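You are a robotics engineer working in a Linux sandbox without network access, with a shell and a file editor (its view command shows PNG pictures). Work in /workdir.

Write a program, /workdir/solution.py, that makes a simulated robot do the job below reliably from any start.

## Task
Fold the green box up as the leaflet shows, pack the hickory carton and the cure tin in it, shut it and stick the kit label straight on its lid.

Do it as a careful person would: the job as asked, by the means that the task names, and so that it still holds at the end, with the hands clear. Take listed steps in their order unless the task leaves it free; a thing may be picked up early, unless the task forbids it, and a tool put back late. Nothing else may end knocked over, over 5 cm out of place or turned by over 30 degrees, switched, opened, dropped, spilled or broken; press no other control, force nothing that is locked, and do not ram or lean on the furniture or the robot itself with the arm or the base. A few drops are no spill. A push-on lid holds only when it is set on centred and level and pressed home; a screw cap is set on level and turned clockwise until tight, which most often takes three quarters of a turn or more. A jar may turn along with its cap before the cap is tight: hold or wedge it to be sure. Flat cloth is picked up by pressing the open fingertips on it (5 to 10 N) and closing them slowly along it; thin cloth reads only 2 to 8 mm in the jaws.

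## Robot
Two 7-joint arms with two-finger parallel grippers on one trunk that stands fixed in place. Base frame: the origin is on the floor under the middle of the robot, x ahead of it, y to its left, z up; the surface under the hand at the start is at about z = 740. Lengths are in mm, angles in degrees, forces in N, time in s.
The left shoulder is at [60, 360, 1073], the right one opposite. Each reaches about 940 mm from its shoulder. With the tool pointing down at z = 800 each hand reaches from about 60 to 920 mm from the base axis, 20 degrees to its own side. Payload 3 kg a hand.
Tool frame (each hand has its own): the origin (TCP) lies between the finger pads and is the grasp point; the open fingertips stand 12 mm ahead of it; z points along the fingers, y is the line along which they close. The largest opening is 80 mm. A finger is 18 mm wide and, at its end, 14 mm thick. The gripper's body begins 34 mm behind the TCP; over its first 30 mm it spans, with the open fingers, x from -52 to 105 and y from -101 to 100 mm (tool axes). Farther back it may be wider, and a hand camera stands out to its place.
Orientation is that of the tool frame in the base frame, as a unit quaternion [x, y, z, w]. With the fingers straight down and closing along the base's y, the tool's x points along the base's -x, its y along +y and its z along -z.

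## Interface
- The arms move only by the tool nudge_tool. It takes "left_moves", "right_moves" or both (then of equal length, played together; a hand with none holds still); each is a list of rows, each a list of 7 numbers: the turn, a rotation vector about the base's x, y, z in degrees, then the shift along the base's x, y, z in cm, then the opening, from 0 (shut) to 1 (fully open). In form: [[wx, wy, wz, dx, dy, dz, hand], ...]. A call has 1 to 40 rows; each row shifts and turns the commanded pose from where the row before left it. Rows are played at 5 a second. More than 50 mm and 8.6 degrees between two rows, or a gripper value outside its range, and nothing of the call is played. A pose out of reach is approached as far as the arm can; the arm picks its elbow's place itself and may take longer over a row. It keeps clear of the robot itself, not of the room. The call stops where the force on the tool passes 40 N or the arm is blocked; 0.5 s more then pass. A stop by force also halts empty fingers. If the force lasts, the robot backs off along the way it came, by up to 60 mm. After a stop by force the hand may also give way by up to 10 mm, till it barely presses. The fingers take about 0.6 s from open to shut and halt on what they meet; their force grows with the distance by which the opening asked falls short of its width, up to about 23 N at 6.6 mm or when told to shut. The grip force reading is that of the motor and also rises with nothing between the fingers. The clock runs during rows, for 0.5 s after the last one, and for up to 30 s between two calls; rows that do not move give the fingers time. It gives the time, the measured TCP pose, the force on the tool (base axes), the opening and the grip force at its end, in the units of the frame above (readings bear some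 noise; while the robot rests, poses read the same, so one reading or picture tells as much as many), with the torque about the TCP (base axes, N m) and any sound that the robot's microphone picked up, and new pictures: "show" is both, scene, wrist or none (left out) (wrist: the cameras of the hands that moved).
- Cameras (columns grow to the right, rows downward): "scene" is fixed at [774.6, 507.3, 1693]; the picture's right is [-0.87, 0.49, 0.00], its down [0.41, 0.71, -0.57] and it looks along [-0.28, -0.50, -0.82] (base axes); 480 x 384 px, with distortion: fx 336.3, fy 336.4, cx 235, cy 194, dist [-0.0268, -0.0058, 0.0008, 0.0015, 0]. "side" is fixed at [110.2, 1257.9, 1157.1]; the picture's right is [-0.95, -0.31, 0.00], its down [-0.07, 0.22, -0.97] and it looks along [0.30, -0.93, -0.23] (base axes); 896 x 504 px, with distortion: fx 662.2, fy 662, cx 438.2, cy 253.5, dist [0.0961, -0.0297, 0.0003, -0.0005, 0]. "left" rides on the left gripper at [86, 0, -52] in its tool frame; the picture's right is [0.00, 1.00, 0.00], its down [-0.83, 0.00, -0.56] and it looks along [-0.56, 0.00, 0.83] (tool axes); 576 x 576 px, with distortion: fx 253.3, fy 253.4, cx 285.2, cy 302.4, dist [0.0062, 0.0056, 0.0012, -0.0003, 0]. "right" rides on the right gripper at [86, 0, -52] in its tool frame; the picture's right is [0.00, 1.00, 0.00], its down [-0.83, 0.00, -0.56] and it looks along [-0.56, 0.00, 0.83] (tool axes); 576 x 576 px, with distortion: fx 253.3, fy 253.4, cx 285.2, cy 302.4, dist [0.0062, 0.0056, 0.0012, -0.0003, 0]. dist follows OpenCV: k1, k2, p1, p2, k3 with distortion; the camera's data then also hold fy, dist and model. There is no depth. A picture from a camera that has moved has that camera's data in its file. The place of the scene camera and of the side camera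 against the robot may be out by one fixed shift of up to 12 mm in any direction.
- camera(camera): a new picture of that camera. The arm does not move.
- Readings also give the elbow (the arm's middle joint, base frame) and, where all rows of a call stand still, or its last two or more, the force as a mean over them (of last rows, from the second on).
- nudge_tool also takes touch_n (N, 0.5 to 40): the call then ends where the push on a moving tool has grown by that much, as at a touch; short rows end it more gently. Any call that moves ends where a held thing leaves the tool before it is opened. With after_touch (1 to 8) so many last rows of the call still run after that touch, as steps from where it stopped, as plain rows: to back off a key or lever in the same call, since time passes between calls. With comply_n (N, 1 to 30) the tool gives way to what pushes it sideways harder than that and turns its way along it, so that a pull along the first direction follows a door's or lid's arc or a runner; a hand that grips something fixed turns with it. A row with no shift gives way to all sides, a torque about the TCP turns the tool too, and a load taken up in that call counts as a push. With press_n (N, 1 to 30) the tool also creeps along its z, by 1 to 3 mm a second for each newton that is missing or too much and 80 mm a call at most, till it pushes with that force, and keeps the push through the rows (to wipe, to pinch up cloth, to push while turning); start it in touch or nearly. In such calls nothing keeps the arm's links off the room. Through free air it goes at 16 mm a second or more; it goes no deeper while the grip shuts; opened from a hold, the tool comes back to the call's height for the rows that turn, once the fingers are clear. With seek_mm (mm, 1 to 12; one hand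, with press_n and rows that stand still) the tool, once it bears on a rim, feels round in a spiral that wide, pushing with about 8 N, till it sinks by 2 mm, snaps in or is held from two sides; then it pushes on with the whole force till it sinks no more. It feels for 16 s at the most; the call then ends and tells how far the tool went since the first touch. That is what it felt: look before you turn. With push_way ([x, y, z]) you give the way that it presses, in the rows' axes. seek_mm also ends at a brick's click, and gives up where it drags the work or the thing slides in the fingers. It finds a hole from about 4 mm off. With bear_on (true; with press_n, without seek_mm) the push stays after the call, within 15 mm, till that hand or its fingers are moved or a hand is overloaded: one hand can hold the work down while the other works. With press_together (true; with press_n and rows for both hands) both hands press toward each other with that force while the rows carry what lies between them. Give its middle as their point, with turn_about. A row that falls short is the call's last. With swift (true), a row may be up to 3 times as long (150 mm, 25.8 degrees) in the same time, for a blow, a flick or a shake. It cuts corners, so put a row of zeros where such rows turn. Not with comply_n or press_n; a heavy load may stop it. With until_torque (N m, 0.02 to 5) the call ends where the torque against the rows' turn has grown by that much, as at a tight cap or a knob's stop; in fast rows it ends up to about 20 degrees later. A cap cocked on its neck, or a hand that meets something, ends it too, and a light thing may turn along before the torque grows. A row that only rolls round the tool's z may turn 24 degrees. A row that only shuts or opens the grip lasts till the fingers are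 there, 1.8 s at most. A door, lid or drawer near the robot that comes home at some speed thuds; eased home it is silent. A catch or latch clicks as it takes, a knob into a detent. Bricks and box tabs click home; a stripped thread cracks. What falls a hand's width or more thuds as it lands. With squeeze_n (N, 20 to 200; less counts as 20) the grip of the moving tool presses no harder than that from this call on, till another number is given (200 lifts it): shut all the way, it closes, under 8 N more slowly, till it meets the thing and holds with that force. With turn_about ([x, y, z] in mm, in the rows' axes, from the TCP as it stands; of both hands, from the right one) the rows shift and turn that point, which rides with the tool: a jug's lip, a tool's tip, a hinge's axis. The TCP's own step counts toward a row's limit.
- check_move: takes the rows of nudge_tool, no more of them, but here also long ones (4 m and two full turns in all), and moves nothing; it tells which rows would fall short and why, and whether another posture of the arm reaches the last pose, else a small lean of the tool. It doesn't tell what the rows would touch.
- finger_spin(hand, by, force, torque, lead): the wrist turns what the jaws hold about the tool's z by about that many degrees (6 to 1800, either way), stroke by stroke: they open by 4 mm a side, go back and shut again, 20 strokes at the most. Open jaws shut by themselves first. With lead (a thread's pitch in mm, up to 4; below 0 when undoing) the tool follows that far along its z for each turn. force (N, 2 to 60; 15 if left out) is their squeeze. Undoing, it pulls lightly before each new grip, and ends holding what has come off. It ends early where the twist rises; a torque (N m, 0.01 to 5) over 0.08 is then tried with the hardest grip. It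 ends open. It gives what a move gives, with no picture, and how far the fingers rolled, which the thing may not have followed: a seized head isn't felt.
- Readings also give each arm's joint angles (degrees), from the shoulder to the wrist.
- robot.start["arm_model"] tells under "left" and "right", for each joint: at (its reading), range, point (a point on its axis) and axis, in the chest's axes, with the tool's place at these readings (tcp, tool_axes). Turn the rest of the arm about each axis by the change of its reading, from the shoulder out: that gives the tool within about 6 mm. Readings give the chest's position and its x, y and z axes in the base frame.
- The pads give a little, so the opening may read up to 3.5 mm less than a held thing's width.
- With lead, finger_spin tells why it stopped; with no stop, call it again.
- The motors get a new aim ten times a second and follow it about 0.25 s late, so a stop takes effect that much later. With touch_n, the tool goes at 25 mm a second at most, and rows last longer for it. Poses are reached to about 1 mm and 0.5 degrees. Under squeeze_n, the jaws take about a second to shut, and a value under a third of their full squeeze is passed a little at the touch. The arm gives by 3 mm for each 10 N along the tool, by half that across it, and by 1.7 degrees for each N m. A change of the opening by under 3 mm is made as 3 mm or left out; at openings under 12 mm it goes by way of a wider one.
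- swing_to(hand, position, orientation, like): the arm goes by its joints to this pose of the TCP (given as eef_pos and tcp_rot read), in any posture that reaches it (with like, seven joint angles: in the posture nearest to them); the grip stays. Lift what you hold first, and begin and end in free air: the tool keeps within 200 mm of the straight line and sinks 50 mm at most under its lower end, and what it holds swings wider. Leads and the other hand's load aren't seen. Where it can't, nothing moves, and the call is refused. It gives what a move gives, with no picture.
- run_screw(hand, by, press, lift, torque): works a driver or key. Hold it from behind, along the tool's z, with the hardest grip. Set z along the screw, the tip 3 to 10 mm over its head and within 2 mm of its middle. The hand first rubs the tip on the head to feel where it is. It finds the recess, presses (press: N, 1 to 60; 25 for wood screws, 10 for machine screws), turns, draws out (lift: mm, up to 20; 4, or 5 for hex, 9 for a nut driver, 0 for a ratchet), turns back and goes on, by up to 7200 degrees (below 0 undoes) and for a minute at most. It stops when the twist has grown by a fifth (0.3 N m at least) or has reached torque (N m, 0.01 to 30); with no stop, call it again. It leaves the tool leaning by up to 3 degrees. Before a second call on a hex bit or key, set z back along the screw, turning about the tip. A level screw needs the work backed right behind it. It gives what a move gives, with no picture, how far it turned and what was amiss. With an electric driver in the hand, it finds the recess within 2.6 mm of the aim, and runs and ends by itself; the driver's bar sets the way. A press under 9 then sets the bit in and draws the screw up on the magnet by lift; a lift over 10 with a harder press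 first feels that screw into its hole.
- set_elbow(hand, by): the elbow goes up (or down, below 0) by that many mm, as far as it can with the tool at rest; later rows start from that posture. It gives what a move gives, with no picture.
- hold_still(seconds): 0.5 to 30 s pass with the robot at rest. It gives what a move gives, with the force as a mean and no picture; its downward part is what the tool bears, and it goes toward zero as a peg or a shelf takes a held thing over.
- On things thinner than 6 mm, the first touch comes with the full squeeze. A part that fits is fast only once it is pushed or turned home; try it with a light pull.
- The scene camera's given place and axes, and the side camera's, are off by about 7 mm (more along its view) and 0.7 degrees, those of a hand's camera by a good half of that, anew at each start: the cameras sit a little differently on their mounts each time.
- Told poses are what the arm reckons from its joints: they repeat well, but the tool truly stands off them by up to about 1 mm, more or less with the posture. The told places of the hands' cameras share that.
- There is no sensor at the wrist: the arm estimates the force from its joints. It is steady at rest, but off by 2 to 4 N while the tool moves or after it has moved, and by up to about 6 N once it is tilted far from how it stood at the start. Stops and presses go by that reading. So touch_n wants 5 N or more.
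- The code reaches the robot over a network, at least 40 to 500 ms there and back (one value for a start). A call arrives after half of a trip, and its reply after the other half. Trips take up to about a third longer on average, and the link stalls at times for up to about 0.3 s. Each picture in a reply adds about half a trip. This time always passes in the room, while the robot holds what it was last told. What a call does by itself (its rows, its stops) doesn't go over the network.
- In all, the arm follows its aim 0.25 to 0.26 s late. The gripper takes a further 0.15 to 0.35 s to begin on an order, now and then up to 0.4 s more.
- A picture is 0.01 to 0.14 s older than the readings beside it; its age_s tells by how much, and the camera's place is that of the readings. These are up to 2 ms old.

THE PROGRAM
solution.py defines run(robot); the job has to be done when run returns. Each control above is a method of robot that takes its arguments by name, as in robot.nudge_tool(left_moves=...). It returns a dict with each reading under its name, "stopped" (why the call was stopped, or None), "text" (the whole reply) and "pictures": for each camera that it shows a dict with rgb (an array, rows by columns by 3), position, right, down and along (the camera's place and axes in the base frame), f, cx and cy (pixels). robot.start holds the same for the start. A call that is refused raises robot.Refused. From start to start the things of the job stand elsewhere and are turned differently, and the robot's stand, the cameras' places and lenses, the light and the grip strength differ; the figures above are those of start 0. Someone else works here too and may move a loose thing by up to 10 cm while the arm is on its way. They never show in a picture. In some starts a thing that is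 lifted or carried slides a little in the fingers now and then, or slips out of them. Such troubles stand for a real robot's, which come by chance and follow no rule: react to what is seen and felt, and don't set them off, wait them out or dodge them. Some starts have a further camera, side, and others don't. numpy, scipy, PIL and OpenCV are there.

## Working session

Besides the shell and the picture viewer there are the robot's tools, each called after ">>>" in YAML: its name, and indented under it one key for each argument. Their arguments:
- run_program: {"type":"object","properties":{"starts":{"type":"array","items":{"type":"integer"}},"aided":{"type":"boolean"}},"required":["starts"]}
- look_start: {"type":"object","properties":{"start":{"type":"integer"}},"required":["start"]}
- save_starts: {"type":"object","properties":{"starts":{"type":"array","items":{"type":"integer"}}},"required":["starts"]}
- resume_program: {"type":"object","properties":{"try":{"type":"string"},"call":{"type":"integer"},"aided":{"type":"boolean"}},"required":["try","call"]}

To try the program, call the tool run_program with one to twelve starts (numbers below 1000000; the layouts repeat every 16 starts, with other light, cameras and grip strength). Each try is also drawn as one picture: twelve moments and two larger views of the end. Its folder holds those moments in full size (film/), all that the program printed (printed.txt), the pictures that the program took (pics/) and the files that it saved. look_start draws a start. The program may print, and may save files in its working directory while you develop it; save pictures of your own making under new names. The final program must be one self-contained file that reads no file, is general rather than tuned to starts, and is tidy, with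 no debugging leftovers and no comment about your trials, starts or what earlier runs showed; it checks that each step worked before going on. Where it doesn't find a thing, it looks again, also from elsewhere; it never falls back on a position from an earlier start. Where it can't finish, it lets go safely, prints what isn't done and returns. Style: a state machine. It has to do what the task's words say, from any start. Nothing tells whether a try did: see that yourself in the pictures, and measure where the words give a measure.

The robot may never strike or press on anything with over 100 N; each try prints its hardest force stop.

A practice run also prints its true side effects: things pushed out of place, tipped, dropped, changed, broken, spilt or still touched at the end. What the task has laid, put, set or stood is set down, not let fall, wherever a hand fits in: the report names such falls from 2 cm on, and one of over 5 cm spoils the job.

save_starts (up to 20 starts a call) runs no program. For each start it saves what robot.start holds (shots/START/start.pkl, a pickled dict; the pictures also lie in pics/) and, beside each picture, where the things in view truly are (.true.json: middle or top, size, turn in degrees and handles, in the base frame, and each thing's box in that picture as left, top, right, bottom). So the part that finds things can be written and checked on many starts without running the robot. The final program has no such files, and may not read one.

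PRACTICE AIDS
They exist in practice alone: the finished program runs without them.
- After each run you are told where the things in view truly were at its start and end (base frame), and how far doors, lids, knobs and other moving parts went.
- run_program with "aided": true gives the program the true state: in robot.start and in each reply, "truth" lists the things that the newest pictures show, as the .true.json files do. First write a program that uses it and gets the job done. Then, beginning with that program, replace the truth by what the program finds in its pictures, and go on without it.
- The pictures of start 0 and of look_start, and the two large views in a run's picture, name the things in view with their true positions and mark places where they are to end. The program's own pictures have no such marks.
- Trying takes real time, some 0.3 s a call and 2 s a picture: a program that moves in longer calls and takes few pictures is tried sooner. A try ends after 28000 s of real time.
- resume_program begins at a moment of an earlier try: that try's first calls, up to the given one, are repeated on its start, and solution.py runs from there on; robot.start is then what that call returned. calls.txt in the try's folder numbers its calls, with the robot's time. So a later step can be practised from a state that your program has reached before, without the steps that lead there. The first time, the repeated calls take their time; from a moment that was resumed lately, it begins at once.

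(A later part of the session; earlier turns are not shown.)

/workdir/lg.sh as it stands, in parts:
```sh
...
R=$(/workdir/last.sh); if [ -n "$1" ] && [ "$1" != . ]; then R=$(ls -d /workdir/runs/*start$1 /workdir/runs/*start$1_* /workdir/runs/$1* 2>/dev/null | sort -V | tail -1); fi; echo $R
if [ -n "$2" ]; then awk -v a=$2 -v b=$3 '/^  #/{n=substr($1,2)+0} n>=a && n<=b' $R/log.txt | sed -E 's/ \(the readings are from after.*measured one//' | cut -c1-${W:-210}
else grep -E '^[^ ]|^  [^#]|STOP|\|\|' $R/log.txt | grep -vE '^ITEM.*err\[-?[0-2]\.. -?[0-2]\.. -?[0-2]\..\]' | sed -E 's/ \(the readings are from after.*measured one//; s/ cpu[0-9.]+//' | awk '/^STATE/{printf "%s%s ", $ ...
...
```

```bash
cd /workdir && for s in 176 178 179 180 181 182 183 184 185 188; do echo == $s; awk '/^STATE roll_right/{c++} /^STATE roll_left/{exit} c==1' runs/127_start$s/log.txt | grep -E 'hold_by_tuck:1382|curl_side_flap:1331|roll:18|seat_side|play' | head -9 | sed -E 's/ J\[[^]]*\]\[[^]]*\]//; s/STOP: stopped in row ([0-9]+) \(([a-z]+) hand\): (the force|the held)[^#]*/STOP \3 /' | cut -c1-170; done
```

```text
== 176
  #176 hold_by_tuck:1382 t=435 | l[-30.0 98.4 225.9] F[2 3 8] g2.8 ## B=73 lid=12 LO=38 Lfe=80 Lbe=80 Rbe=83 box[1 -0] y-0
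  #179 curl_side_flap:1331 t=443 | (l F[1 3 7]) | r[103.4 -28.4 89.3] F[2 -2 6] g42.0 ## F=82 B=71 lid=15 RT=38 RI=14 Rfe=99 Rbe=98 box[-0 -1] y-0
  #180 roll:1830 t=446 | l[-30.6 38.9 225.5] F[0 -0 7] g2.8 ## F=82 B=84 lid=18 RT=42 RI=12 Rfe=92 Rbe=92 box[-0 -1] y-0
  #181 seat_side_wall:1345 t=449 | (l F[3 -1 7]) | r[90.6 -28.7 35.0] F[1 -3 4] g42.3 ## F=84 B=84 lid=18 RT=82 RI=56 box[-0 -1] y-0
  #182 play:1343 t=451 | r[105.0 -28.1 29.0] F[0 2 1] g13.3 STOP the held ## F=85 B=85 lid=17 RT=69 RI=108 box[-0 -0] y-0
  #183 play:1343 t=452 | r[104.8 -28.2 28.6] F[1 -2 6] g9.4 STOP the held ## F=85 B=85 lid=17 RT=71 RI=109 box[-0 -0] y-0
  #184 seat_side_wall:1353 t=455 | (l F[2 -1 8]) | r[104.4 -27.5 22.6] F[5 -6 20] g10.1 || heard: click, click ## F=87 B=86 lid=15 RT=81 RI=99 box[-0 -0] y-0
  #185 play:1343 t=456 | (l F[3 -1 7]) | r[104.2 -27.8 22.5] F[0 -2 12] g14.0 ## F=87 B=86 lid=15 RT=82 RI=97 box[-0 -0] y-0
  #186 seat_side_wall:1355 t=458 | (l F[3 -1 7]) | r[104.0 -27.6 22.5] F[1 -2 16] g14.0 ## F=87 B=86 lid=15 RT=82 RI=97 box[-0 -0] y-0
== 178
  #173 hold_by_tuck:1382 t=420 | l[-29.9 100.4 225.5] F[-1 -1 7] g2.7 ## B=70 lid=15 tk=2 LO=35 Lfe=81 Lbe=82 Rbe=86 box[3 -3] y1
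  #176 curl_side_flap:1331 t=428 | (l F[1 -0 7]) | r[103.4 -27.6 89.7] F[-0 0 6] g42.2 ## F=70 B=68 lid=18 RO=96 RT=31 RI=14 Rfe=108 Rbe=107 box[3 -3] y-0
  #177 roll:1830 t=431 | l[-30.2 37.2 224.4] F[-1 -1 9] g2.7 ## F=70 B=80 lid=24 tk=-2 RO=94 RT=36 RI=14 Rfe=103 Rbe=118 box[2 -3] y-0
  #178 seat_side_wall:1345 t=434 | r[89.0 -24.0 68.2] F[1 -0 6] g42.2 STOP the force ## F=69 B=84 lid=18 RO=92 RT=22 RI=70 Rfe=96 Rbe=106 box[1 -2] y-0
  #179 seat_side_wall:1345 t=436 | l[-30.8 37.9 225.8] F[-1 -3 7] g2.7 ## F=70 B=84 lid=19 RO=92 RT=22 RI=70 Rfe=96 Rbe=103 box[1 -2] y-0
  #180 seat_side_wall:1345 t=437 | r[87.9 -22.6 67.0] F[-0 2 7] g41.8 STOP the force ## F=70 B=84 lid=17 RO=92 RT=18 RI=79 Rfe=95 Rbe=106 box[1 -2] y-0
== 179
  #173 hold_by_tuck:1382 t=424 | l[-29.6 98.6 226.6] F[1 2 7] g2.9 ## B=71 lid=13 tk=3 LO=37 Lfe=80 Lbe=81 Rbe=82 box[1 -6] y0
  #176 curl_side_flap:1331 t=433 | (l F[0 2 7]) | r[103.9 -27.7 90.5] F[2 -2 3] g42.2 ## F=76 B=70 lid=15 tk=2 RO=94 RT=33 RI=14 Rfe=104 Rbe=101 box[-0 -6] y0
  #177 roll:1830 t=436 | l[-30.2 38.2 227.4] F[-3 -1 7] g2.8 ## F=76 B=81 lid=20 RO=92 RT=36 RI=13 Rfe=99 Rbe=105 box[-0 -6] y0
  #178 seat_side_wall:1345 t=438 | r[88.2 -26.8 44.5] F[1 -1 17] g42.2 ## F=77 B=81 lid=20 RT=31 RI=97 Rfe=93 Rbe=96 box[1 -7] y0
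  #179 play:1343 t=441 | (l F[7 -1 6]) | r[96.8 -26.9 40.2] F[-12 2 14] g37.2 ## F=78 B=82 lid=19 RT=31 RI=110 box[4 -7] y0
  #180 play:1343 t=442 | (l F[10 -1 6]) | r[99.7 -27.0 38.8] F[-7 -2 15] g29.5 ## F=79 B=82 lid=19 RT=33 RI=112 box[5 -8] y1
  #181 play:1343 t=445 | (l F[6 -1 8]) | r[102.2 -28.1 33.2] F[-6 -1 4] g25.1 ## F=80 B=82 lid=18 RT=43 RI=116 box[3 -7] y0
  #182 play:1343 t=446 | (l F[7 -0 8]) | r[104.4 -28.0 31.7] F[-7 -1 4] g17.9 ## F=81 B=82 lid=18 RT=48 RI=117 box[4 -7] y1
  #183 play:1343 t=449 | (l F[1 -1 7]) | r[106.3 -28.0 29.1] F[-1 -0 -3] g10.7 STOP the held ## F=82 B=83 lid=18 RT=56 RI=123 box[1 -6] y0
== 180
  #168 hold_by_tuck:1382 t=460 | l[-29.7 98.5 226.0] F[0 1 6] g2.7 ## B=73 lid=12 tk=2 LO=39 Lfe=82 Lbe=83 Rbe=83 box[2 -0] y1
  #171 curl_side_flap:1331 t=470 | r[103.7 -28.6 89.3] F[-1 -3 5] g42.0 ## F=83 B=72 lid=13 RO=92 RT=40 RI=14 Rfe=104 Rbe=98 box[1 -0] y1
  #172 roll:1830 t=473 | l[-29.8 38.8 225.9] F[-1 -1 8] g2.7 ## F=83 B=85 lid=16 RT=42 RI=12 Rfe=92 Rbe=94 box[1 -0] y1
  #173 seat_side_wall:1345 t=476 | (l F[-1 -1 8]) | r[91.2 -28.0 35.7] F[-2 -1 5] g42.2 ## F=85 B=85 lid=16 RI=46 box[1 -0] y1
  #174 play:1343 t=479 | r[105.6 -27.2 30.7] F[-3 -2 6] g15.8 ## F=85 B=86 lid=16 RT=71 RI=103 box[1 1] y1
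  #175 play:1343 t=480 | r[105.7 -28.0 29.4] F[-0 0 4] g9.9 STOP the held ## F=85 B=86 lid=16 RT=77 RI=103 box[1 -0] y1
  #176 seat_side_wall:1353 t=483 | (l F[-1 -3 8]) | r[105.2 -27.9 22.6] F[6 -6 21] g10.5 || heard: click, click ## F=86 B=86 lid=15 RT=84 RI=95 box[1 -0] y1
  #177 play:1343 t=484 | (l F[-1 -3 7]) | r[104.9 -28.0 22.6] F[1 -3 11] g13.4 ## F=87 B=87 lid=14 RT=84 RI=95 box[1 -0] y1
  #178 seat_side_wall:1355 t=486 | (l F[-1 -3 7]) | r[104.5 -27.7 22.3] F[3 -5 17] g13.4 ## F=87 B=87 lid=14 RT=87 RI=93 box[1 -0] y1
== 181
  #176 hold_by_tuck:1382 t=484 | l[-30.1 98.8 225.6] F[-2 1 7] g2.9 ## B=71 lid=14 tk=2 LO=40 Lfe=83 Lbe=83 Rbe=84 box[0 -2] y-0
  #179 curl_side_flap:1331 t=493 | (l F[-2 1 8]) | r[104.4 -27.3 89.2] F[0 -1 5] g41.8 ## F=85 B=70 lid=16 RT=39 RI=14 Rbe=96 box[-1 -2] y-0
  #180 roll:1830 t=496 | l[-30.3 37.4 225.8] F[-5 1 8] g2.9 ## F=85 B=84 lid=18 RT=41 RI=12 box[0 -3] y-0
  #181 seat_side_wall:1345 t=499 | (l F[-0 -1 7]) | r[91.1 -27.1 34.8] F[1 -2 2] g41.8 ## F=85 B=85 lid=16 RI=46 box[0 -2] y1
  #182 play:1343 t=502 | r[104.6 -26.8 29.7] F[-1 -1 1] g13.7 STOP the held ## F=85 B=85 lid=17 RT=70 RI=108 box[0 -1] y-0
  #183 play:1343 t=504 | r[105.0 -28.0 27.9] F[-1 -0 0] g10.1 STOP the held ## F=85 B=84 lid=18 RT=76 RI=104 box[0 -2] y-0
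  #184 seat_side_wall:1353 t=506 | (l F[-2 0 7]) | r[104.2 -27.4 22.4] F[5 -5 20] g10.8 || heard: click, click ## F=87 B=86 lid=15 RT=83 RI=96 box[0 -2] y-0
  #185 play:1343 t=508 | (l F[-1 -1 8]) | r[104.2 -27.8 22.5] F[1 -2 9] g14.0 ## F=87 B=86 lid=14 RT=84 RI=96 box[0 -2] y-0
  #186 seat_side_wall:1355 t=510 | (l F[-2 -1 7]) | r[103.5 -27.4 21.5] F[3 -3 17] g14.0 ## F=87 B=87 lid=14 RT=88 box[0 -2] y-0
== 182
  #166 hold_by_tuck:1382 t=420 | l[-30.2 99.4 225.4] F[-0 0 6] g2.9 ## B=72 lid=12 tk=2 LO=38 Lfe=83 Lbe=83 Rbe=83 box[1 -2] y-1
  #169 curl_side_flap:1331 t=429 | (l F[-1 -1 7]) | r[103.8 -28.2 88.6] F[1 -1 2] g42.0 ## F=85 B=71 lid=14 tk=2 RT=40 RI=14 Rfe=94 Rbe=97 box[0 -2] y-1
  #170 roll:1830 t=432 | l[-30.0 38.4 225.8] F[0 1 7] g2.9 ## F=85 B=84 lid=17 RT=43 RI=12 box[1 -3] y0
  #171 seat_side_wall:1345 t=435 | r[91.2 -28.3 34.9] F[-2 -0 2] g42.2 ## F=85 B=85 lid=16 RI=45 box[1 -3] y0
  #172 play:1343 t=438 | (l F[1 -1 7]) | r[106.0 -28.1 29.6] F[-2 -0 -2] g13.4 STOP the held ## F=85 B=85 lid=16 RT=69 RI=108 box[1 -2] y-1
  #173 play:1343 t=440 | r[105.7 -27.6 28.8] F[1 -1 -2] g9.4 STOP the held ## F=85 B=85 lid=16 RT=76 RI=104 box[1 -2] y-1
  #174 seat_side_wall:1353 t=442 | (l F[-1 -2 7]) | r[105.6 -27.4 27.3] F[9 -8 22] g9.5 || heard: click, click ## F=86 B=85 lid=16 RT=80 RI=101 box[1 -2] y-1
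  #175 play:1343 t=444 | (l F[-4 -5 7]) | r[103.7 -28.4 22.5] F[1 -2 3] g14.5 ## F=87 B=86 lid=14 RT=81 RI=98 box[1 -2] y-1
  #176 seat_side_wall:1355 t=445 | (l F[-5 -4 7]) | r[102.8 -28.0 21.7] F[5 -5 15] g14.9 ## F=87 B=86 lid=14 RT=88 RI=92 box[1 -2] y-1
== 183
  #148 hold_by_tuck:1382 t=400 | l[-28.8 99.2 225.2] F[1 -1 7] g2.9 ## B=73 lid=11 tk=2 LO=42 Lfe=84 Lbe=85 Rbe=84 box[-1 -1] y0
  #151 curl_side_flap:1331 t=409 | (l F[-2 -0 7]) | r[103.7 -29.2 88.7] F[0 -1 4] g42.2 ## F=86 B=73 lid=12 RT=39 RI=14 Rbe=95 box[-1 -2] y0
  #152 roll:1830 t=413 | l[-29.6 38.5 225.5] F[-0 -0 6] g2.9 ## F=86 B=86 lid=15 RT=41 RI=11 box[-2 -2] y0
  #153 seat_side_wall:1345 t=416 | r[91.1 -29.7 33.9] F[-2 2 2] g42.2 ## F=86 B=86 lid=15 RT=99 RI=38 box[-2 -2] y0
  #154 play:1343 t=418 | (l F[2 0 7]) | r[105.7 -29.4 28.5] F[-2 0 -1] g13.9 STOP the held ## F=86 B=87 lid=14 RT=70 RI=109 box[-1 -1] y0
  #155 play:1343 t=420 | (l F[1 1 8]) | r[104.7 -27.9 28.3] F[-3 -0 2] g10.3 ## F=86 B=86 lid=15 RT=69 RI=109 box[-1 -1] y0
  #156 seat_side_wall:1353 t=422 | (l F[1 2 7]) | r[104.2 -27.1 23.2] F[5 -4 22] g10.8 ## F=86 B=87 lid=15 RT=70 RI=109 box[-1 -1] y0
  #157 play:1343 t=424 | (l F[4 -1 8]) | r[104.3 -27.5 23.3] F[-2 -1 9] g13.9 ## F=86 B=87 lid=14 RT=70 RI=109 box[-1 -1] y0
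  #158 seat_side_wall:1355 t=426 | (l F[3 -0 7]) | r[104.1 -27.4 23.3] F[2 -4 16] g13.9 ## F=86 B=87 lid=14 RT=70 RI=108 box[-1 -1] y0
== 184
  #167 hold_by_tuck:1382 t=459 | l[-30.3 99.3 225.6] F[2 1 7] g2.9 ## B=72 lid=13 tk=2 LO=40 Lfe=85 Lbe=84 Rbe=85 box[-1 -1] y-0
  #170 curl_side_flap:1331 t=468 | (l F[1 1 7]) | r[104.0 -27.2 90.2] F[-1 -2 6] g42.2 ## F=87 B=70 lid=15 tk=2 RT=38 RI=14 Rbe=96 box[-2 -2] y-0
  #171 roll:1830 t=472 | l[-30.8 38.8 225.8] F[-3 1 8] g2.9 ## F=87 B=84 lid=18 RT=40 RI=12 box[-2 -2] y-0
  #172 seat_side_wall:1345 t=474 | r[91.3 -27.1 35.5] F[-2 -0 1] g42.2 ## F=87 B=85 lid=17 RT=92 RI=46 box[-2 -2] y-0
  #173 play:1343 t=477 | (l F[-0 -0 7]) | r[105.6 -27.6 29.4] F[-2 -1 -0] g14.4 STOP the held ## F=87 B=85 lid=17 RT=75 RI=104 box[-2 -1] y-0
  #174 play:1343 t=479 | (l F[2 -0 7]) | r[104.4 -27.9 28.7] F[-3 -2 1] g10.6 ## F=87 B=85 lid=17 RT=78 RI=102 box[-1 -1] y-0
  #175 seat_side_wall:1353 t=482 | (l F[1 -1 7]) | r[103.4 -27.9 21.7] F[1 -8 22] g11.2 || heard: click, click ## F=88 B=86 lid=15 box[-1 -1] y-0
  #176 play:1343 t=483 | (l F[2 -1 7]) | r[104.2 -28.4 21.5] F[-4 -5 12] g14.4 ## F=88 B=86 lid=15 box[-1 -1] y-0
  #177 seat_side_wall:1355 t=485 | r[104.1 -28.2 21.5] F[-4 -5 15] g14.4 ## F=88 B=86 lid=15 box[-1 -1] y-0
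== 185
  #153 hold_by_tuck:1382 t=438 | l[-30.0 98.0 226.3] F[-0 3 6] g2.8 ## B=70 lid=14 tk=2 LO=40 Lfe=85 Lbe=82 Rbe=84 box[-1 -6] y0
  #156 curl_side_flap:1331 t=447 | (l F[2 3 8]) | r[104.2 -28.6 90.9] F[2 -2 3] g41.6 ## F=87 B=67 lid=18 tk=2 RT=35 RI=16 Rbe=96 box[-2 -6] y0
  #157 roll:1830 t=450 | l[-30.0 37.1 226.8] F[-1 1 7] g2.8 ## F=87 B=82 lid=20 RT=37 RI=15 box[-2 -6] y0
  #158 seat_side_wall:1345 t=453 | r[91.2 -29.3 35.4] F[-1 -2 2] g41.8 ## F=87 B=83 lid=19 RO=88 RT=73 RI=66 box[-1 -6] y0
  #159 play:1343 t=456 | (l F[0 -0 7]) | r[104.8 -29.1 29.8] F[-2 -1 -1] g13.9 STOP the held ## F=87 B=83 lid=18 RT=69 RI=109 box[-1 -6] y0
  #160 play:1343 t=457 | r[105.1 -28.3 27.9] F[-4 -2 -0] g10.0 ## F=87 B=84 lid=18 RT=69 RI=111 box[-1 -5] y0
  #161 seat_side_wall:1353 t=460 | (l F[-2 1 8]) | r[103.8 -28.0 22.5] F[5 -6 21] g10.9 || heard: click, click ## F=88 B=84 lid=17 RT=80 RI=100 box[-1 -5] y0
  #162 play:1343 t=461 | r[104.3 -28.0 22.5] F[-1 -5 10] g13.9 ## F=88 B=86 lid=14 RT=80 RI=99 box[-1 -5] y0
  #163 seat_side_wall:1355 t=463 | (l F[-2 1 7]) | r[103.3 -28.0 22.4] F[0 -8 16] g13.9 ## F=88 B=87 lid=14 RT=81 RI=98 box[-1 -5] y0
== 188
  #179 hold_by_tuck:1382 t=446 | l[-30.6 99.3 224.8] F[-2 -2 7] g2.8 ## B=70 lid=14 tk=2 LO=38 Lfe=81 Lbe=80 Rbe=83 box[-2 -3] y-0
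  #182 curl_side_flap:1331 t=455 | r[103.2 -27.5 89.1] F[0 1 4] g41.7 ## F=82 B=70 lid=15 RT=38 RI=14 Rfe=97 Rbe=98 box[-2 -3] y-0
  #183 roll:1830 t=458 | l[-30.5 37.7 225.1] F[-5 -4 6] g2.8 ## F=82 B=84 lid=18 RT=42 RI=12 box[-1 -3] y-0
  #184 seat_side_wall:1345 t=460 | (l F[-3 -4 6]) | r[90.6 -27.3 34.4] F[-3 0 0] g41.7 ## F=84 B=84 lid=18 RT=72 RI=68 box[-1 -3] y-0
  #185 play:1343 t=463 | (l F[-2 -3 7]) | r[105.3 -27.6 29.2] F[1 -0 -1] g12.0 ## F=84 B=84 lid=19 RT=67 RI=112 box[-1 -1] y-0
  #186 play:1343 t=464 | (l F[1 -4 7]) | r[104.7 -27.2 27.7] F[1 2 0] g10.4 STOP the held ## F=84 B=84 lid=19 RT=63 RI=115 box[0 -1] y-0
  #187 seat_side_wall:1353 t=466 | (l F[-3 -4 7]) | r[103.9 -27.1 24.0] F[6 -5 23] g11.5 ## F=84 B=84 lid=19 RT=69 RI=108 box[0 -1] y-0
  #188 play:1343 t=467 | r[103.3 -27.6 24.0] F[0 -0 12] g14.6 ## F=84 B=84 lid=19 RT=70 RI=104 box[0 -1] y-0
  #189 seat_side_wall:1355 t=469 | (l F[-3 -4 7]) | r[103.3 -27.3 23.9] F[2 -3 17] g14.6 ## F=84 B=84 lid=19 RT=71 RI=104 box[0 -1] y-0
```

```bash
cd /workdir && for s in 176 177 178 179 180 181 182 183 184 185 188; do echo "== $s: $(grep '^LOOK' runs/127_start$s/log.txt | head -14 | grep -oE ' F=[0-9]+(\([0-9]+\))?' | tr -d '\n')"; awk '/^STATE raise_back/{exit} 1' runs/127_start$s/log.txt | grep -E 'fold_front_wall:122[1-9]' | sed -E 's/ J\[[^]]*\]\[[^]]*\]//; s/STOP: stopped in row ([0-9]+) \(([a-z]+) hand\): (the force|the held)[^#]*/STOP \3 /' | grep -v 'l\[' | cut -c1-150 | tail -7 | head -6; done
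```

```text
== 176:  F=29 F=85 F=85 F=86 F=86 F=86 F=86 F=87 F=90 F=90 F=90 F=90
  #80 fold_front_wall:1223 t=185 | (l F[1 -2 25]) | r[55.8 -115.9 101.1] F[0 -2 -1] g0.0 ## F=85 Lfe=-23 Rfe=-22 box[1 3] y1
== 177:  F=80 F=80 F=81 F=81 F=81 F=81 F=81 F=80 F=81 F=81 F=81 F=81
  #68 fold_front_wall:1223 t=162 | (l F[2 -3 25]) | r[56.0 -111.5 103.5] F[-0 2 3] g0.0 ## F=80 Lfe=-12 Rfe=-12 box[4 6] y1
== 178:  F=71 F=71 F=71 F=71 F=71 F=71 F=71 F=70 F=70 F=68 F=71 F=71
  #65 fold_front_wall:1223 t=139 | (l F[-2 -7 24]) | r[56.3 -115.7 103.5] F[-1 3 -0] g0.0 ## F=71 box[0 43] y4
== 179:  F=78 F=78 F=78 F=78 F=78 F=78 F=78 F=78 F=78 F=78 F=78 F=77
  #65 fold_front_wall:1223 t=144 | (l F[-3 -4 24]) | r[55.8 -116.7 101.7] F[0 -1 -1] g0.0 ## F=78 box[-1 29] y3
== 180:  F=86 F=85 F=86 F=86 F=86 F=86 F=87 F=90 F=90 F=90 F=90
  #72 fold_front_wall:1223 t=187 | (l F[1 -4 27]) | r[55.5 -109.4 103.2] F[-0 -1 1] g0.0 ## F=85 Lfe=-23 Rfe=-22 box[1 6] y0
== 181:  F=87 F=81 F=81 F=88 F=88 F=88 F=88 F=87 F=90 F=90 F=90 F=90
  #67 fold_front_wall:1223 t=173 | (l F[-2 -2 24]) | r[55.8 -113.5 101.7] F[-1 0 0] g0.0 ## F=87 Lfe=-24 Rfe=-23 box[1 3] y1
== 182:  F=87 F=87 F=87 F=88 F=88 F=88 F=87 F=90 F=90 F=90 F=90
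  #71 fold_front_wall:1223 t=168 | (l F[-3 -6 24]) | r[56.2 -110.8 99.7] F[-0 -2 -2] g0.0 ## F=87 Lfe=-25 Rfe=-24 box[2 8] y2
== 183:  F=88 F=88 F=89 F=89 F=89 F=89 F=87 F=90 F=90 F=90 F=90 F=90
  #51 fold_front_wall:1223 t=122 | (l F[-1 -4 25]) | r[56.1 -114.2 100.8] F[1 1 -1] g0.0 ## F=88 Lfe=-25 Rfe=-23 box[1 7] y1
== 184:  F=89 F=89 F=89 F=89 F=89 F=89 F=88 F=90 F=90 F=90 F=90 F=90
  #71 fold_front_wall:1223 t=178 | (l F[1 -3 24]) | r[56.7 -110.5 99.5] F[-0 -2 -2] g0.0 ## F=89 Lfe=-26 Rfe=-24 box[1 6] y2
== 185:  F=89 F=89 F=89 F=88 F=89 F=89 F=88 F=90 F=90 F=90 F=90 F=90
  #61 fold_front_wall:1223 t=160 | (l F[-4 -4 25]) | r[56.9 -114.3 100.6] F[-2 1 -2] g0.0 ## F=89 Lfe=-26 Rfe=-25 box[0 3] y1
== 188:  F=85 F=85 F=86 F=86 F=86 F=86 F=87 F=90 F=90
  #84 fold_front_wall:1223 t=197 | (l F[-1 -8 25]) | r[55.7 -109.0 101.2] F[-2 2 -1] g0.0 ## F=85 Lfe=-24 Rfe=-23 box[1 6] y1
```

```bash
cd /workdir && for s in 177 178 179 180; do echo "== $s"; awk '/^STATE raise_front/{c=1} /^STATE raise_back/{exit} c' runs/127_start$s/log.txt | sed -E 's/ J\[[^]]*\]\[[^]]*\]//; s/STOP: stopped in row ([0-9]+) \(([a-z]+) hand\): (the force|the held)[^#]*/STOP \2 \3 /' | cut -c1-160; done
```

```text
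== 177
STATE raise_front #41 t=101
  #42 fold_front_wall:1208 t=107 | l[-69.8 65.9 109.9] F[3 2 -3] g79.8 | r[29.9 -90.0 109.5] F[1 1 3] g0.0 ##  box[2 1] y0
  #43 prise_front_wall:1173 t=108 | r[5.0 -48.7 12.0] F[2 0 4] g0.0 ##  box[2 1] y0
  #44 prise_front_wall:1174 t=109 | r[6.0 -48.3 5.6] F[3 0 5] g0.0 ##  box[2 1] y0
  #45 prise_front_wall:1175 t=111 | r[5.9 -48.3 5.5] F[3 0 6] g0.0 ##  box[2 1] y0
  #46 prise_front_wall:1177 t=113 | r[4.7 -152.6 14.0] F[1 2 3] g0.0 ##  box[2 1] y0
  #47 hold_down:1108 t=114 | l[-40.8 8.2 14.0] F[3 4 1] g79.8 ##  box[2 1] y0
  #48 hold_down:1109 t=116 | l[-40.3 8.2 8.4] F[2 3 -1] g79.8 TOUCH ##  box[2 1] y0
  #49 hold_down:1111 t=117 | l[-40.3 8.3 7.9] F[-2 -5 26] g80.0 ##  box[2 1] y0
  #50 prise_front_wall:1181 t=119 | (l F[-2 -4 26]) | r[5.3 -153.8 3.3] F[1 2 6] g0.0 ##  box[2 1] y0
  #51 prise_front_wall:1184 t=120 | (l F[-2 0 25]) | r[5.4 -141.3 3.1] F[2 -7 5] g0.0 ##  box[2 2] y0
  #52 prise_front_wall:1191 t=125 | (l F[-1 2 25]) | r[5.2 -120.7 46.7] F[1 0 2] g0.0 ##  box[3 3] y0
  #53 prise_front_wall:1196 t=127 | (l F[-0 2 26]) | r[4.5 -157.3 14.2] F[2 1 3] g0.0 ##  box[3 3] y0
  #54 prise_front_wall:1181 t=128 | (l F[-1 2 25]) | r[6.5 -150.2 3.1] F[0 0 4] g0.0 ##  box[3 3] y0
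  #55 prise_front_wall:1184 t=130 | (l F[-1 3 24]) | r[5.9 -140.1 3.2] F[2 -10 6] g0.0 ##  box[3 3] y0
  #56 prise_front_wall:1191 t=135 | (l F[-2 4 26]) | r[6.3 -122.6 44.8] F[5 -9 4] g0.0 ## F=41 box[3 4] y0
  #57 prise_front_wall:1194 t=137 | (l F[-1 5 23]) | r[5.7 -123.8 72.0] F[2 2 2] g0.0 ## F=26 box[3 4] y0
  #58 fold_front_wall:1214 t=140 | (l F[-1 5 24]) | r[55.0 -155.4 7.0] F[1 1 4] g0.0 ## F=26 box[3 4] y0
  #59 fold_front_wall:1215 t=146 | (l F[-2 4 24]) | r[54.7 -117.7 29.3] F[1 1 4] g0.0 ## F=46 box[3 4] y0
  #60 fold_front_wall:1216 t=147 | l[-40.0 8.1 8.5] F[1 4 -0] g79.8 ## F=46 box[3 4] y0
  #61 hold_down:1108 t=148 | l[-40.8 31.5 13.8] F[4 4 -2] g79.8 ## F=46 box[3 4] y0
  #62 hold_down:1109 t=150 | l[-39.6 31.7 8.5] F[2 1 -1] g79.8 TOUCH ## F=46 box[3 4] y0
  #63 hold_down:1111 t=151 | l[-39.4 32.2 8.0] F[-2 -8 23] g79.8 ## F=46 box[3 4] y0
  #64 fold_front_wall:1218 t=155 | (l F[2 -3 24]) | r[54.3 -36.4 41.0] F[1 -1 7] g0.0 ## F=127 box[4 6] y1
  #65 fold_front_wall:1220 t=156 | (l F[2 -3 24]) | r[54.2 -27.8 33.4] F[3 -4 10] g0.0 ## F=140 Lfe=-9 Rfe=-9 box[4 6] y1
  #66 fold_front_wall:1220 t=157 | (l F[2 -2 24]) | r[54.2 -24.7 29.9] F[7 -5 14] g0.0 ## F=144 Lfe=-20 Rfe=-20 box[4 6] y1
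  #67 fold_front_wall:1220 t=158 | (l F[2 -2 24]) | r[54.0 -22.7 26.9] F[6 -7 16] g0.0 ## F=148 Lfe=-30 Rfe=-30 box[4 6] y1
  #68 fold_front_wall:1223 t=162 | (l F[2 -3 25]) | r[56.0 -111.5 103.5] F[-0 2 3] g0.0 ## F=80 Lfe=-12 Rfe=-12 box[4 6] y1
  #69 fold_front_wall:1224 t=164 | l[-151.7 38.5 190.5] F[1 2 -1] g79.8 ## F=80 Lfe=-12 Rfe=-12 box[3 6] y1
STATE raise_front #69 t=164
  #70 snap:1595 t=169 | l[-249.5 20.4 359.6] F[2 2 -0] g79.8 | r[249.7 19.9 360.5] F[2 1 2] g79.8 ## Lfe=-12 Rfe=-12 box[2 6] y0
LOOK #70 q=0.89 [509 115 -90] cpu3.0 err[-0.1 1.5 -0.4] F=80 Lfe=-15 Rfe=-14
  #71 swing_to (array([18, 10, 8, 129, 0, 50, -70]), array([28, -11, -8, 128, 21, 57, -80]))
== 178
STATE raise_front #34 t=81
  #35 fold_front_wall:1208 t=86 | l[-70.3 65.3 110.7] F[2 -2 -2] g80.1 | r[29.4 -90.7 108.8] F[-0 3 0] g0.0 ##  box[1 -1] y-0
  #36 prise_front_wall:1173 t=88 | r[6.1 -48.6 10.9] F[1 1 0] g0.0 ##  box[1 -1] y-0
  #37 prise_front_wall:1174 t=89 | r[4.8 -47.7 6.3] F[-0 1 1] g0.0 ##  box[1 -1] y-0
  #38 prise_front_wall:1175 t=90 | r[4.9 -47.7 5.3] F[1 -1 6] g0.0 ##  box[1 -1] y-0
  #39 prise_front_wall:1177 t=92 | r[5.2 -152.8 12.7] F[1 1 -1] g0.0 ##  box[1 -1] y-0
  #40 hold_down:1108 t=93 | l[-39.9 7.7 14.1] F[2 -3 -2] g80.1 ##  box[1 -1] y-0
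  #41 hold_down:1109 t=94 | l[-40.3 7.5 9.2] F[2 -2 -2] g80.1 TOUCH ##  box[1 -1] y-0
  #42 hold_down:1111 t=96 | l[-40.2 7.6 8.7] F[-0 -8 23] g80.1 ##  box[1 -1] y-0
  #43 prise_front_wall:1181 t=98 | (l F[-1 -9 26]) | r[5.6 -154.0 3.1] F[1 1 4] g0.0 ##  box[1 -1] y-0
  #44 prise_front_wall:1184 t=99 | (l F[-1 -6 24]) | r[5.3 -143.0 3.0] F[2 -8 4] g0.0 ##  box[1 -0] y-0
  #45 prise_front_wall:1191 t=104 | (l F[0 -4 25]) | r[5.8 -125.3 45.6] F[0 -11 2] g0.0 ## F=41 box[2 1] y1
  #46 prise_front_wall:1194 t=106 | (l F[1 -4 26]) | r[4.9 -126.9 71.1] F[-1 1 0] g0.0 ## F=27 box[2 2] y1
  #47 fold_front_wall:1214 t=109 | (l F[1 -5 26]) | r[54.4 -157.0 8.0] F[-1 2 0] g0.0 ## F=27 box[2 2] y1
  #48 fold_front_wall:1215 t=115 | (l F[2 -4 23]) | r[54.0 -119.2 30.7] F[-1 2 1] g0.0 ## F=47 box[2 2] y1
  #49 fold_front_wall:1216 t=116 | l[-40.2 7.7 10.0] F[2 -2 -2] g80.1 ## F=47 box[1 2] y1
  #50 hold_down:1108 t=116 | l[-40.4 31.6 13.7] F[3 -2 -3] g80.1 ## F=47 box[1 2] y1
  #51 hold_down:1109 t=118 | l[-39.7 32.2 8.9] F[3 -2 -2] g80.1 TOUCH ## F=47 box[1 2] y1
  #52 hold_down:1111 t=120 | l[-39.7 32.2 8.5] F[-1 -9 25] g80.1 ## F=47 box[1 2] y1
  #53 fold_front_wall:1218 t=123 | r[55.2 -63.0 52.4] F[-1 2 -1] g0.0 STOP left the force ## F=61 box[-1 41] y4
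  #54 fold_front_wall:1218 t=124 | l[-39.9 33.2 8.4] F[-2 -8 24] g79.9 ## F=60 box[-1 41] y4
  #55 fold_front_wall:1218 t=126 | (l F[-1 -8 24]) | r[54.7 -39.1 40.6] F[-1 -2 3] g0.0 ## F=80 box[-1 41] y4
  #56 fold_front_wall:1220 t=127 | (l F[-2 -8 24]) | r[54.9 -30.0 29.9] F[-1 -3 2] g0.0 ## F=93 box[-1 41] y4
  #57 fold_front_wall:1220 t=128 | (l F[-1 -7 24]) | r[55.1 -27.8 25.3] F[-0 -5 0] g0.0 ## F=95 box[-1 42] y4
  #58 fold_front_wall:1220 t=129 | (l F[-1 -8 26]) | r[54.8 -26.5 21.7] F[-1 -5 2] g0.0 ## F=100 box[-1 42] y4
  #59 fold_front_wall:1220 t=130 | (l F[-1 -8 26]) | r[54.2 -24.7 18.7] F[-1 -8 3] g0.0 ## F=105 box[-1 42] y4
  #60 fold_front_wall:1220 t=131 | (l F[-1 -7 26]) | r[53.8 -24.0 15.9] F[1 -7 4] g0.0 ## F=109 box[-1 42] y4
  #61 fold_front_wall:1220 t=132 | (l F[-1 -7 26]) | r[54.3 -23.5 13.3] F[0 -9 4] g0.0 ## F=114 box[-1 42] y4
  #62 fold_front_wall:1220 t=133 | (l F[-1 -7 26]) | r[54.0 -21.7 12.7] F[-0 -9 9] g0.0 ## F=120 box[-1 42] y4
  #63 fold_front_wall:1220 t=134 | (l F[-1 -7 26]) | r[53.7 -19.8 11.6] F[-0 -6 12] g0.0 ## F=127 box[-1 42] y4
  #64 fold_front_wall:1220 t=135 | (l F[-1 -7 26]) | r[53.5 -18.4 10.2] F[0 -3 18] g0.0 ## F=134 box[-1 42] y4
  #65 fold_front_wall:1223 t=139 | (l F[-2 -7 24]) | r[56.3 -115.7 103.5] F[-1 3 -0] g0.0 ## F=71 box[0 43] y4
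  #66 fold_front_wall:1224 t=141 | l[-150.2 39.3 192.1] F[0 -2 -3] g80.1 ## F=71 box[-1 43] y4
STATE raise_front #66 t=141
  #67 snap:1595 t=146 | l[-249.8 19.2 359.5] F[1 -3 -2] g80.1 | r[250.1 18.8 360.2] F[0 1 -1] g80.1 ##  box[-1 27] y3
LOOK #67 q=0.95 [448 118 -87] cpu2.7 err[0.6 0.7 0.1] F=71
  #68 swing_to (array([22, 10, 8, 139, 0, 50, -25]), array([48, -27, -22, 142, 10, 55, -68]))
== 179
STATE raise_front #36 t=90
  #37 fold_front_wall:1208 t=94 | l[-70.9 64.9 108.8] F[-1 1 1] g79.9 | r[29.4 -91.1 109.0] F[-0 -2 -2] g0.0 ##  box[1 -1] y-0
  #38 prise_front_wall:1173 t=96 | r[4.9 -48.4 11.8] F[-0 -2 -0] g0.0 ##  box[1 -1] y-0
  #39 prise_front_wall:1174 t=97 | r[5.5 -47.8 6.5] F[1 -3 1] g0.0 ##  box[1 -1] y-0
  #40 prise_front_wall:1175 t=98 | r[5.5 -48.0 6.0] F[2 -3 5] g0.0 ##  box[1 -1] y-0
  #41 prise_front_wall:1177 t=100 | r[6.1 -152.9 12.3] F[0 1 -2] g0.0 ##  box[1 -1] y-0
  #42 hold_down:1108 t=101 | l[-39.9 7.6 13.7] F[-1 0 1] g79.9 ##  box[1 -1] y-0
  #43 hold_down:1109 t=102 | l[-40.2 7.6 8.9] F[-1 0 2] g79.9 TOUCH ##  box[1 -1] y-0
  #44 hold_down:1111 t=104 | l[-40.2 7.7 8.6] F[-4 -5 24] g79.9 ##  box[1 -1] y-0
  #45 prise_front_wall:1181 t=105 | (l F[-4 -5 24]) | r[5.6 -154.1 3.4] F[2 -1 3] g0.0 ##  box[1 -1] y-0
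  #46 prise_front_wall:1184 t=107 | (l F[-3 -4 26]) | r[5.3 -143.4 3.7] F[1 -11 4] g0.0 ##  box[1 0] y-0
  #47 prise_front_wall:1191 t=111 | (l F[-3 -1 24]) | r[5.9 -124.9 46.0] F[4 -10 0] g0.0 ## F=40 box[0 2] y-0
  #48 prise_front_wall:1194 t=114 | (l F[-3 -1 24]) | r[5.2 -127.9 72.6] F[2 -1 -2] g0.0 ## F=26 box[0 2] y-0
  #49 fold_front_wall:1214 t=116 | (l F[-3 -1 23]) | r[54.3 -157.5 7.7] F[2 -1 -2] g0.0 ## F=26 box[0 2] y-0
  #50 fold_front_wall:1215 t=122 | (l F[-3 -1 24]) | r[54.9 -119.7 29.9] F[2 -1 0] g0.0 ## F=46 box[0 2] y-0
  #51 fold_front_wall:1216 t=123 | l[-40.1 8.0 11.0] F[-1 -1 1] g79.9 ## F=46 box[0 2] y-0
  #52 hold_down:1108 t=124 | l[-39.3 31.5 14.3] F[-0 -0 2] g79.9 ## F=46 box[0 2] y-0
  #53 hold_down:1109 t=126 | l[-40.1 31.8 9.1] F[1 -0 3] g79.9 TOUCH ## F=46 box[0 2] y-0
  #54 hold_down:1111 t=127 | l[-40.2 31.9 8.7] F[-3 -6 26] g79.9 ## F=46 box[0 2] y-0
  #55 fold_front_wall:1218 t=130 | r[53.5 -69.6 52.4] F[3 -1 -2] g0.0 STOP left the force ## F=65 box[-1 29] y3
  #56 fold_front_wall:1218 t=132 | l[-40.2 32.8 8.7] F[-3 -5 27] g79.9 ## F=66 box[-1 29] y3
  #57 fold_front_wall:1218 t=133 | (l F[-3 -4 28]) | r[55.0 -39.9 40.4] F[2 -4 0] g0.0 ## F=96 box[-1 29] y3
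  #58 fold_front_wall:1220 t=134 | (l F[-2 -4 24]) | r[55.3 -31.3 31.1] F[0 -6 2] g0.0 ## F=112 box[-1 29] y3
  #59 fold_front_wall:1220 t=136 | (l F[-2 -3 23]) | r[54.6 -26.8 28.4] F[2 -5 6] g0.0 ## F=120 box[-1 29] y3
  #60 fold_front_wall:1220 t=137 | (l F[-2 -4 23]) | r[54.7 -24.8 23.9] F[2 -4 5] g0.0 ## F=128 box[-1 29] y3
  #61 fold_front_wall:1220 t=138 | (l F[-2 -4 24]) | r[54.5 -22.3 21.0] F[1 -3 6] g0.0 ## F=134 box[-1 29] y3
  #62 fold_front_wall:1220 t=139 | (l F[-3 -4 27]) | r[54.4 -21.6 20.3] F[1 -2 13] g0.0 ## F=136 Lfe=-3 Rfe=-3 box[-1 29] y3
  #63 fold_front_wall:1220 t=140 | (l F[-2 -3 24]) | r[54.6 -20.5 19.2] F[2 -3 15] g0.0 ## F=139 Lfe=-7 Rfe=-7 box[-1 29] y3
  #64 fold_front_wall:1220 t=140 | (l F[-3 -4 27]) | r[54.2 -19.5 17.9] F[3 -2 20] g0.0 ## F=142 Lfe=-13 Rfe=-13 box[-1 29] y3
  #65 fold_front_wall:1223 t=144 | (l F[-3 -4 24]) | r[55.8 -116.7 101.7] F[0 -1 -1] g0.0 ## F=78 box[-1 29] y3
  #66 fold_front_wall:1224 t=146 | l[-149.7 39.8 193.4] F[-0 0 -0] g79.9 ## F=78 box[-1 29] y3
STATE raise_front #66 t=146
  #67 snap:1595 t=150 | l[-250.3 19.7 360.9] F[-0 0 0] g79.9 | r[250.0 20.1 360.6] F[-1 -2 -0] g80.0 ##  box[-1 13] y2
LOOK #67 q=0.94 [433 115 -88] cpu3.0 err[0.4 0.1 -0.1] F=78
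  #68 swing_to (array([22, 10, 8, 138, 0, 50, -25]), array([47, -27, -21, 142, 10, 55, -68]))
== 180
STATE raise_front #43 t=121
  #44 fold_front_wall:1208 t=126 | l[-69.7 65.1 110.0] F[2 -0 -0] g80.1 | r[29.0 -89.2 108.6] F[0 -0 3] g0.0 ##  box[-0 0] y0
  #45 prise_front_wall:1173 t=127 | r[5.3 -48.4 11.4] F[-1 -1 2] g0.0 ##  box[-0 0] y0
  #46 prise_front_wall:1174 t=129 | r[5.5 -48.2 5.9] F[-2 -2 4] g0.0 ##  box[-0 0] y0
  #47 prise_front_wall:1175 t=130 | r[5.4 -48.2 5.6] F[-1 -2 6] g0.0 ##  box[-0 0] y0
  #48 prise_front_wall:1177 t=132 | r[5.7 -151.8 13.4] F[-1 -1 2] g0.0 ##  box[-0 0] y0
  #49 hold_down:1108 t=134 | l[-40.4 7.8 13.7] F[2 0 0] g80.1 ##  box[-0 0] y0
  #50 hold_down:1109 t=136 | l[-40.3 8.2 9.4] F[2 -0 1] g80.1 TOUCH ##  box[-0 0] y0
  #51 hold_down:1111 t=137 | l[-40.3 8.2 9.0] F[-1 -9 24] g80.1 ##  box[-0 0] y0
  #52 prise_front_wall:1181 t=139 | (l F[-1 -9 24]) | r[5.3 -153.9 3.1] F[1 -2 7] g0.0 ##  box[-0 0] y0
  #53 prise_front_wall:1184 t=141 | (l F[-1 -8 26]) | r[5.1 -141.4 3.4] F[0 -7 5] g0.0 ##  box[-0 2] y-1
  #54 prise_front_wall:1184 t=142 | (l F[0 -5 24]) | r[5.1 -140.5 3.2] F[1 -9 5] g0.0 ##  box[1 2] y-1
  #55 prise_front_wall:1191 t=147 | (l F[1 -0 24]) | r[4.8 -119.4 46.8] F[-1 -2 -0] g0.0 ## F=3 box[0 5] y0
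  #56 prise_front_wall:1196 t=149 | (l F[2 -0 24]) | r[6.0 -155.5 13.7] F[0 -2 3] g0.0 ## F=3 box[0 5] y0
  #57 prise_front_wall:1181 t=151 | (l F[1 -0 24]) | r[5.3 -149.5 3.3] F[0 -2 4] g0.0 ## F=3 box[0 5] y0
  #58 prise_front_wall:1184 t=152 | (l F[1 -1 26]) | r[4.5 -138.7 3.1] F[-1 -9 5] g0.0 ## F=3 box[0 5] y0
  #59 prise_front_wall:1191 t=157 | (l F[1 -1 27]) | r[4.7 -120.4 45.1] F[0 -7 1] g0.0 ## F=44 box[0 5] y0
  #60 prise_front_wall:1194 t=160 | (l F[1 -0 24]) | r[4.1 -123.2 72.4] F[2 1 1] g0.0 ## F=28 box[0 5] y0
  #61 fold_front_wall:1214 t=163 | (l F[1 -0 24]) | r[54.6 -153.2 7.5] F[-1 -1 4] g0.0 ## F=28 box[0 5] y0
  #62 fold_front_wall:1215 t=169 | (l F[1 -0 24]) | r[55.5 -114.4 30.2] F[-2 0 3] g0.0 ## F=47 box[0 5] y0
  #63 fold_front_wall:1216 t=170 | l[-39.9 8.5 9.4] F[1 2 4] g79.9 ## F=47 box[0 4] y0
  #64 hold_down:1108 t=171 | l[-39.9 31.5 13.6] F[3 -1 1] g80.1 ## F=47 box[0 4] y0
  #65 hold_down:1109 t=173 | l[-40.2 31.6 9.5] F[2 -1 1] g80.1 TOUCH ## F=47 box[0 4] y0
  #66 hold_down:1111 t=175 | l[-40.2 31.7 9.2] F[-1 -10 26] g80.1 ## F=47 box[0 4] y0
  #67 fold_front_wall:1218 t=179 | (l F[2 -3 25]) | r[54.9 -32.8 41.0] F[-2 -5 5] g0.0 ## F=130 box[1 6] y0
  #68 fold_front_wall:1220 t=180 | (l F[1 -4 26]) | r[55.0 -25.2 33.4] F[-1 -8 10] g0.0 ## F=141 Lfe=-12 Rfe=-12 box[1 6] y0
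  #69 fold_front_wall:1220 t=181 | (l F[1 -3 25]) | r[54.9 -22.3 30.0] F[0 -10 12] g0.0 ## F=146 Lfe=-24 Rfe=-24 box[1 6] y0
  #70 fold_front_wall:1220 t=183 | (l F[1 -3 25]) | r[55.1 -20.2 26.9] F[2 -11 13] g0.0 ## F=150 Lfe=-38 Rfe=-38 box[1 6] y0
  #71 fold_front_wall:1220 t=184 | (l F[1 -3 25]) | r[54.9 -18.7 24.4] F[1 -10 18] g0.0 ## F=153 Lfe=-51 Rfe=-49 box[1 6] y0
  #72 fold_front_wall:1223 t=187 | (l F[1 -4 27]) | r[55.5 -109.4 103.2] F[-0 -1 1] g0.0 ## F=85 Lfe=-23 Rfe=-22 box[1 6] y0
  #73 fold_front_wall:1224 t=190 | l[-151.1 37.7 191.9] F[-0 -0 1] g80.1 ## F=85 Lfe=-23 Rfe=-22 box[1 6] y0
STATE raise_front #73 t=190
  #74 snap:1595 t=195 | l[-250.4 20.9 358.6] F[-0 -0 2] g80.1 | r[249.4 19.5 360.2] F[-2 -1 -1] g79.7 ## Lfe=-23 Rfe=-22 box[-1 6] y-2
LOOK #74 q=0.93 [553 119 268] cpu3.0 err[-0.7 -0.3 0.2] F=86 Lfe=-24 Rfe=-22
  #75 swing_to (array([-9, 10, 8, 122, 0, 50, -105]), array([6, -7, -14, 122, 19, 69, -105]))
  #76 swing_to (array([16, 10, 8, 119, 0, 50, -52]), array([32, -4, -13, 119, 21, 60, -81]))
```

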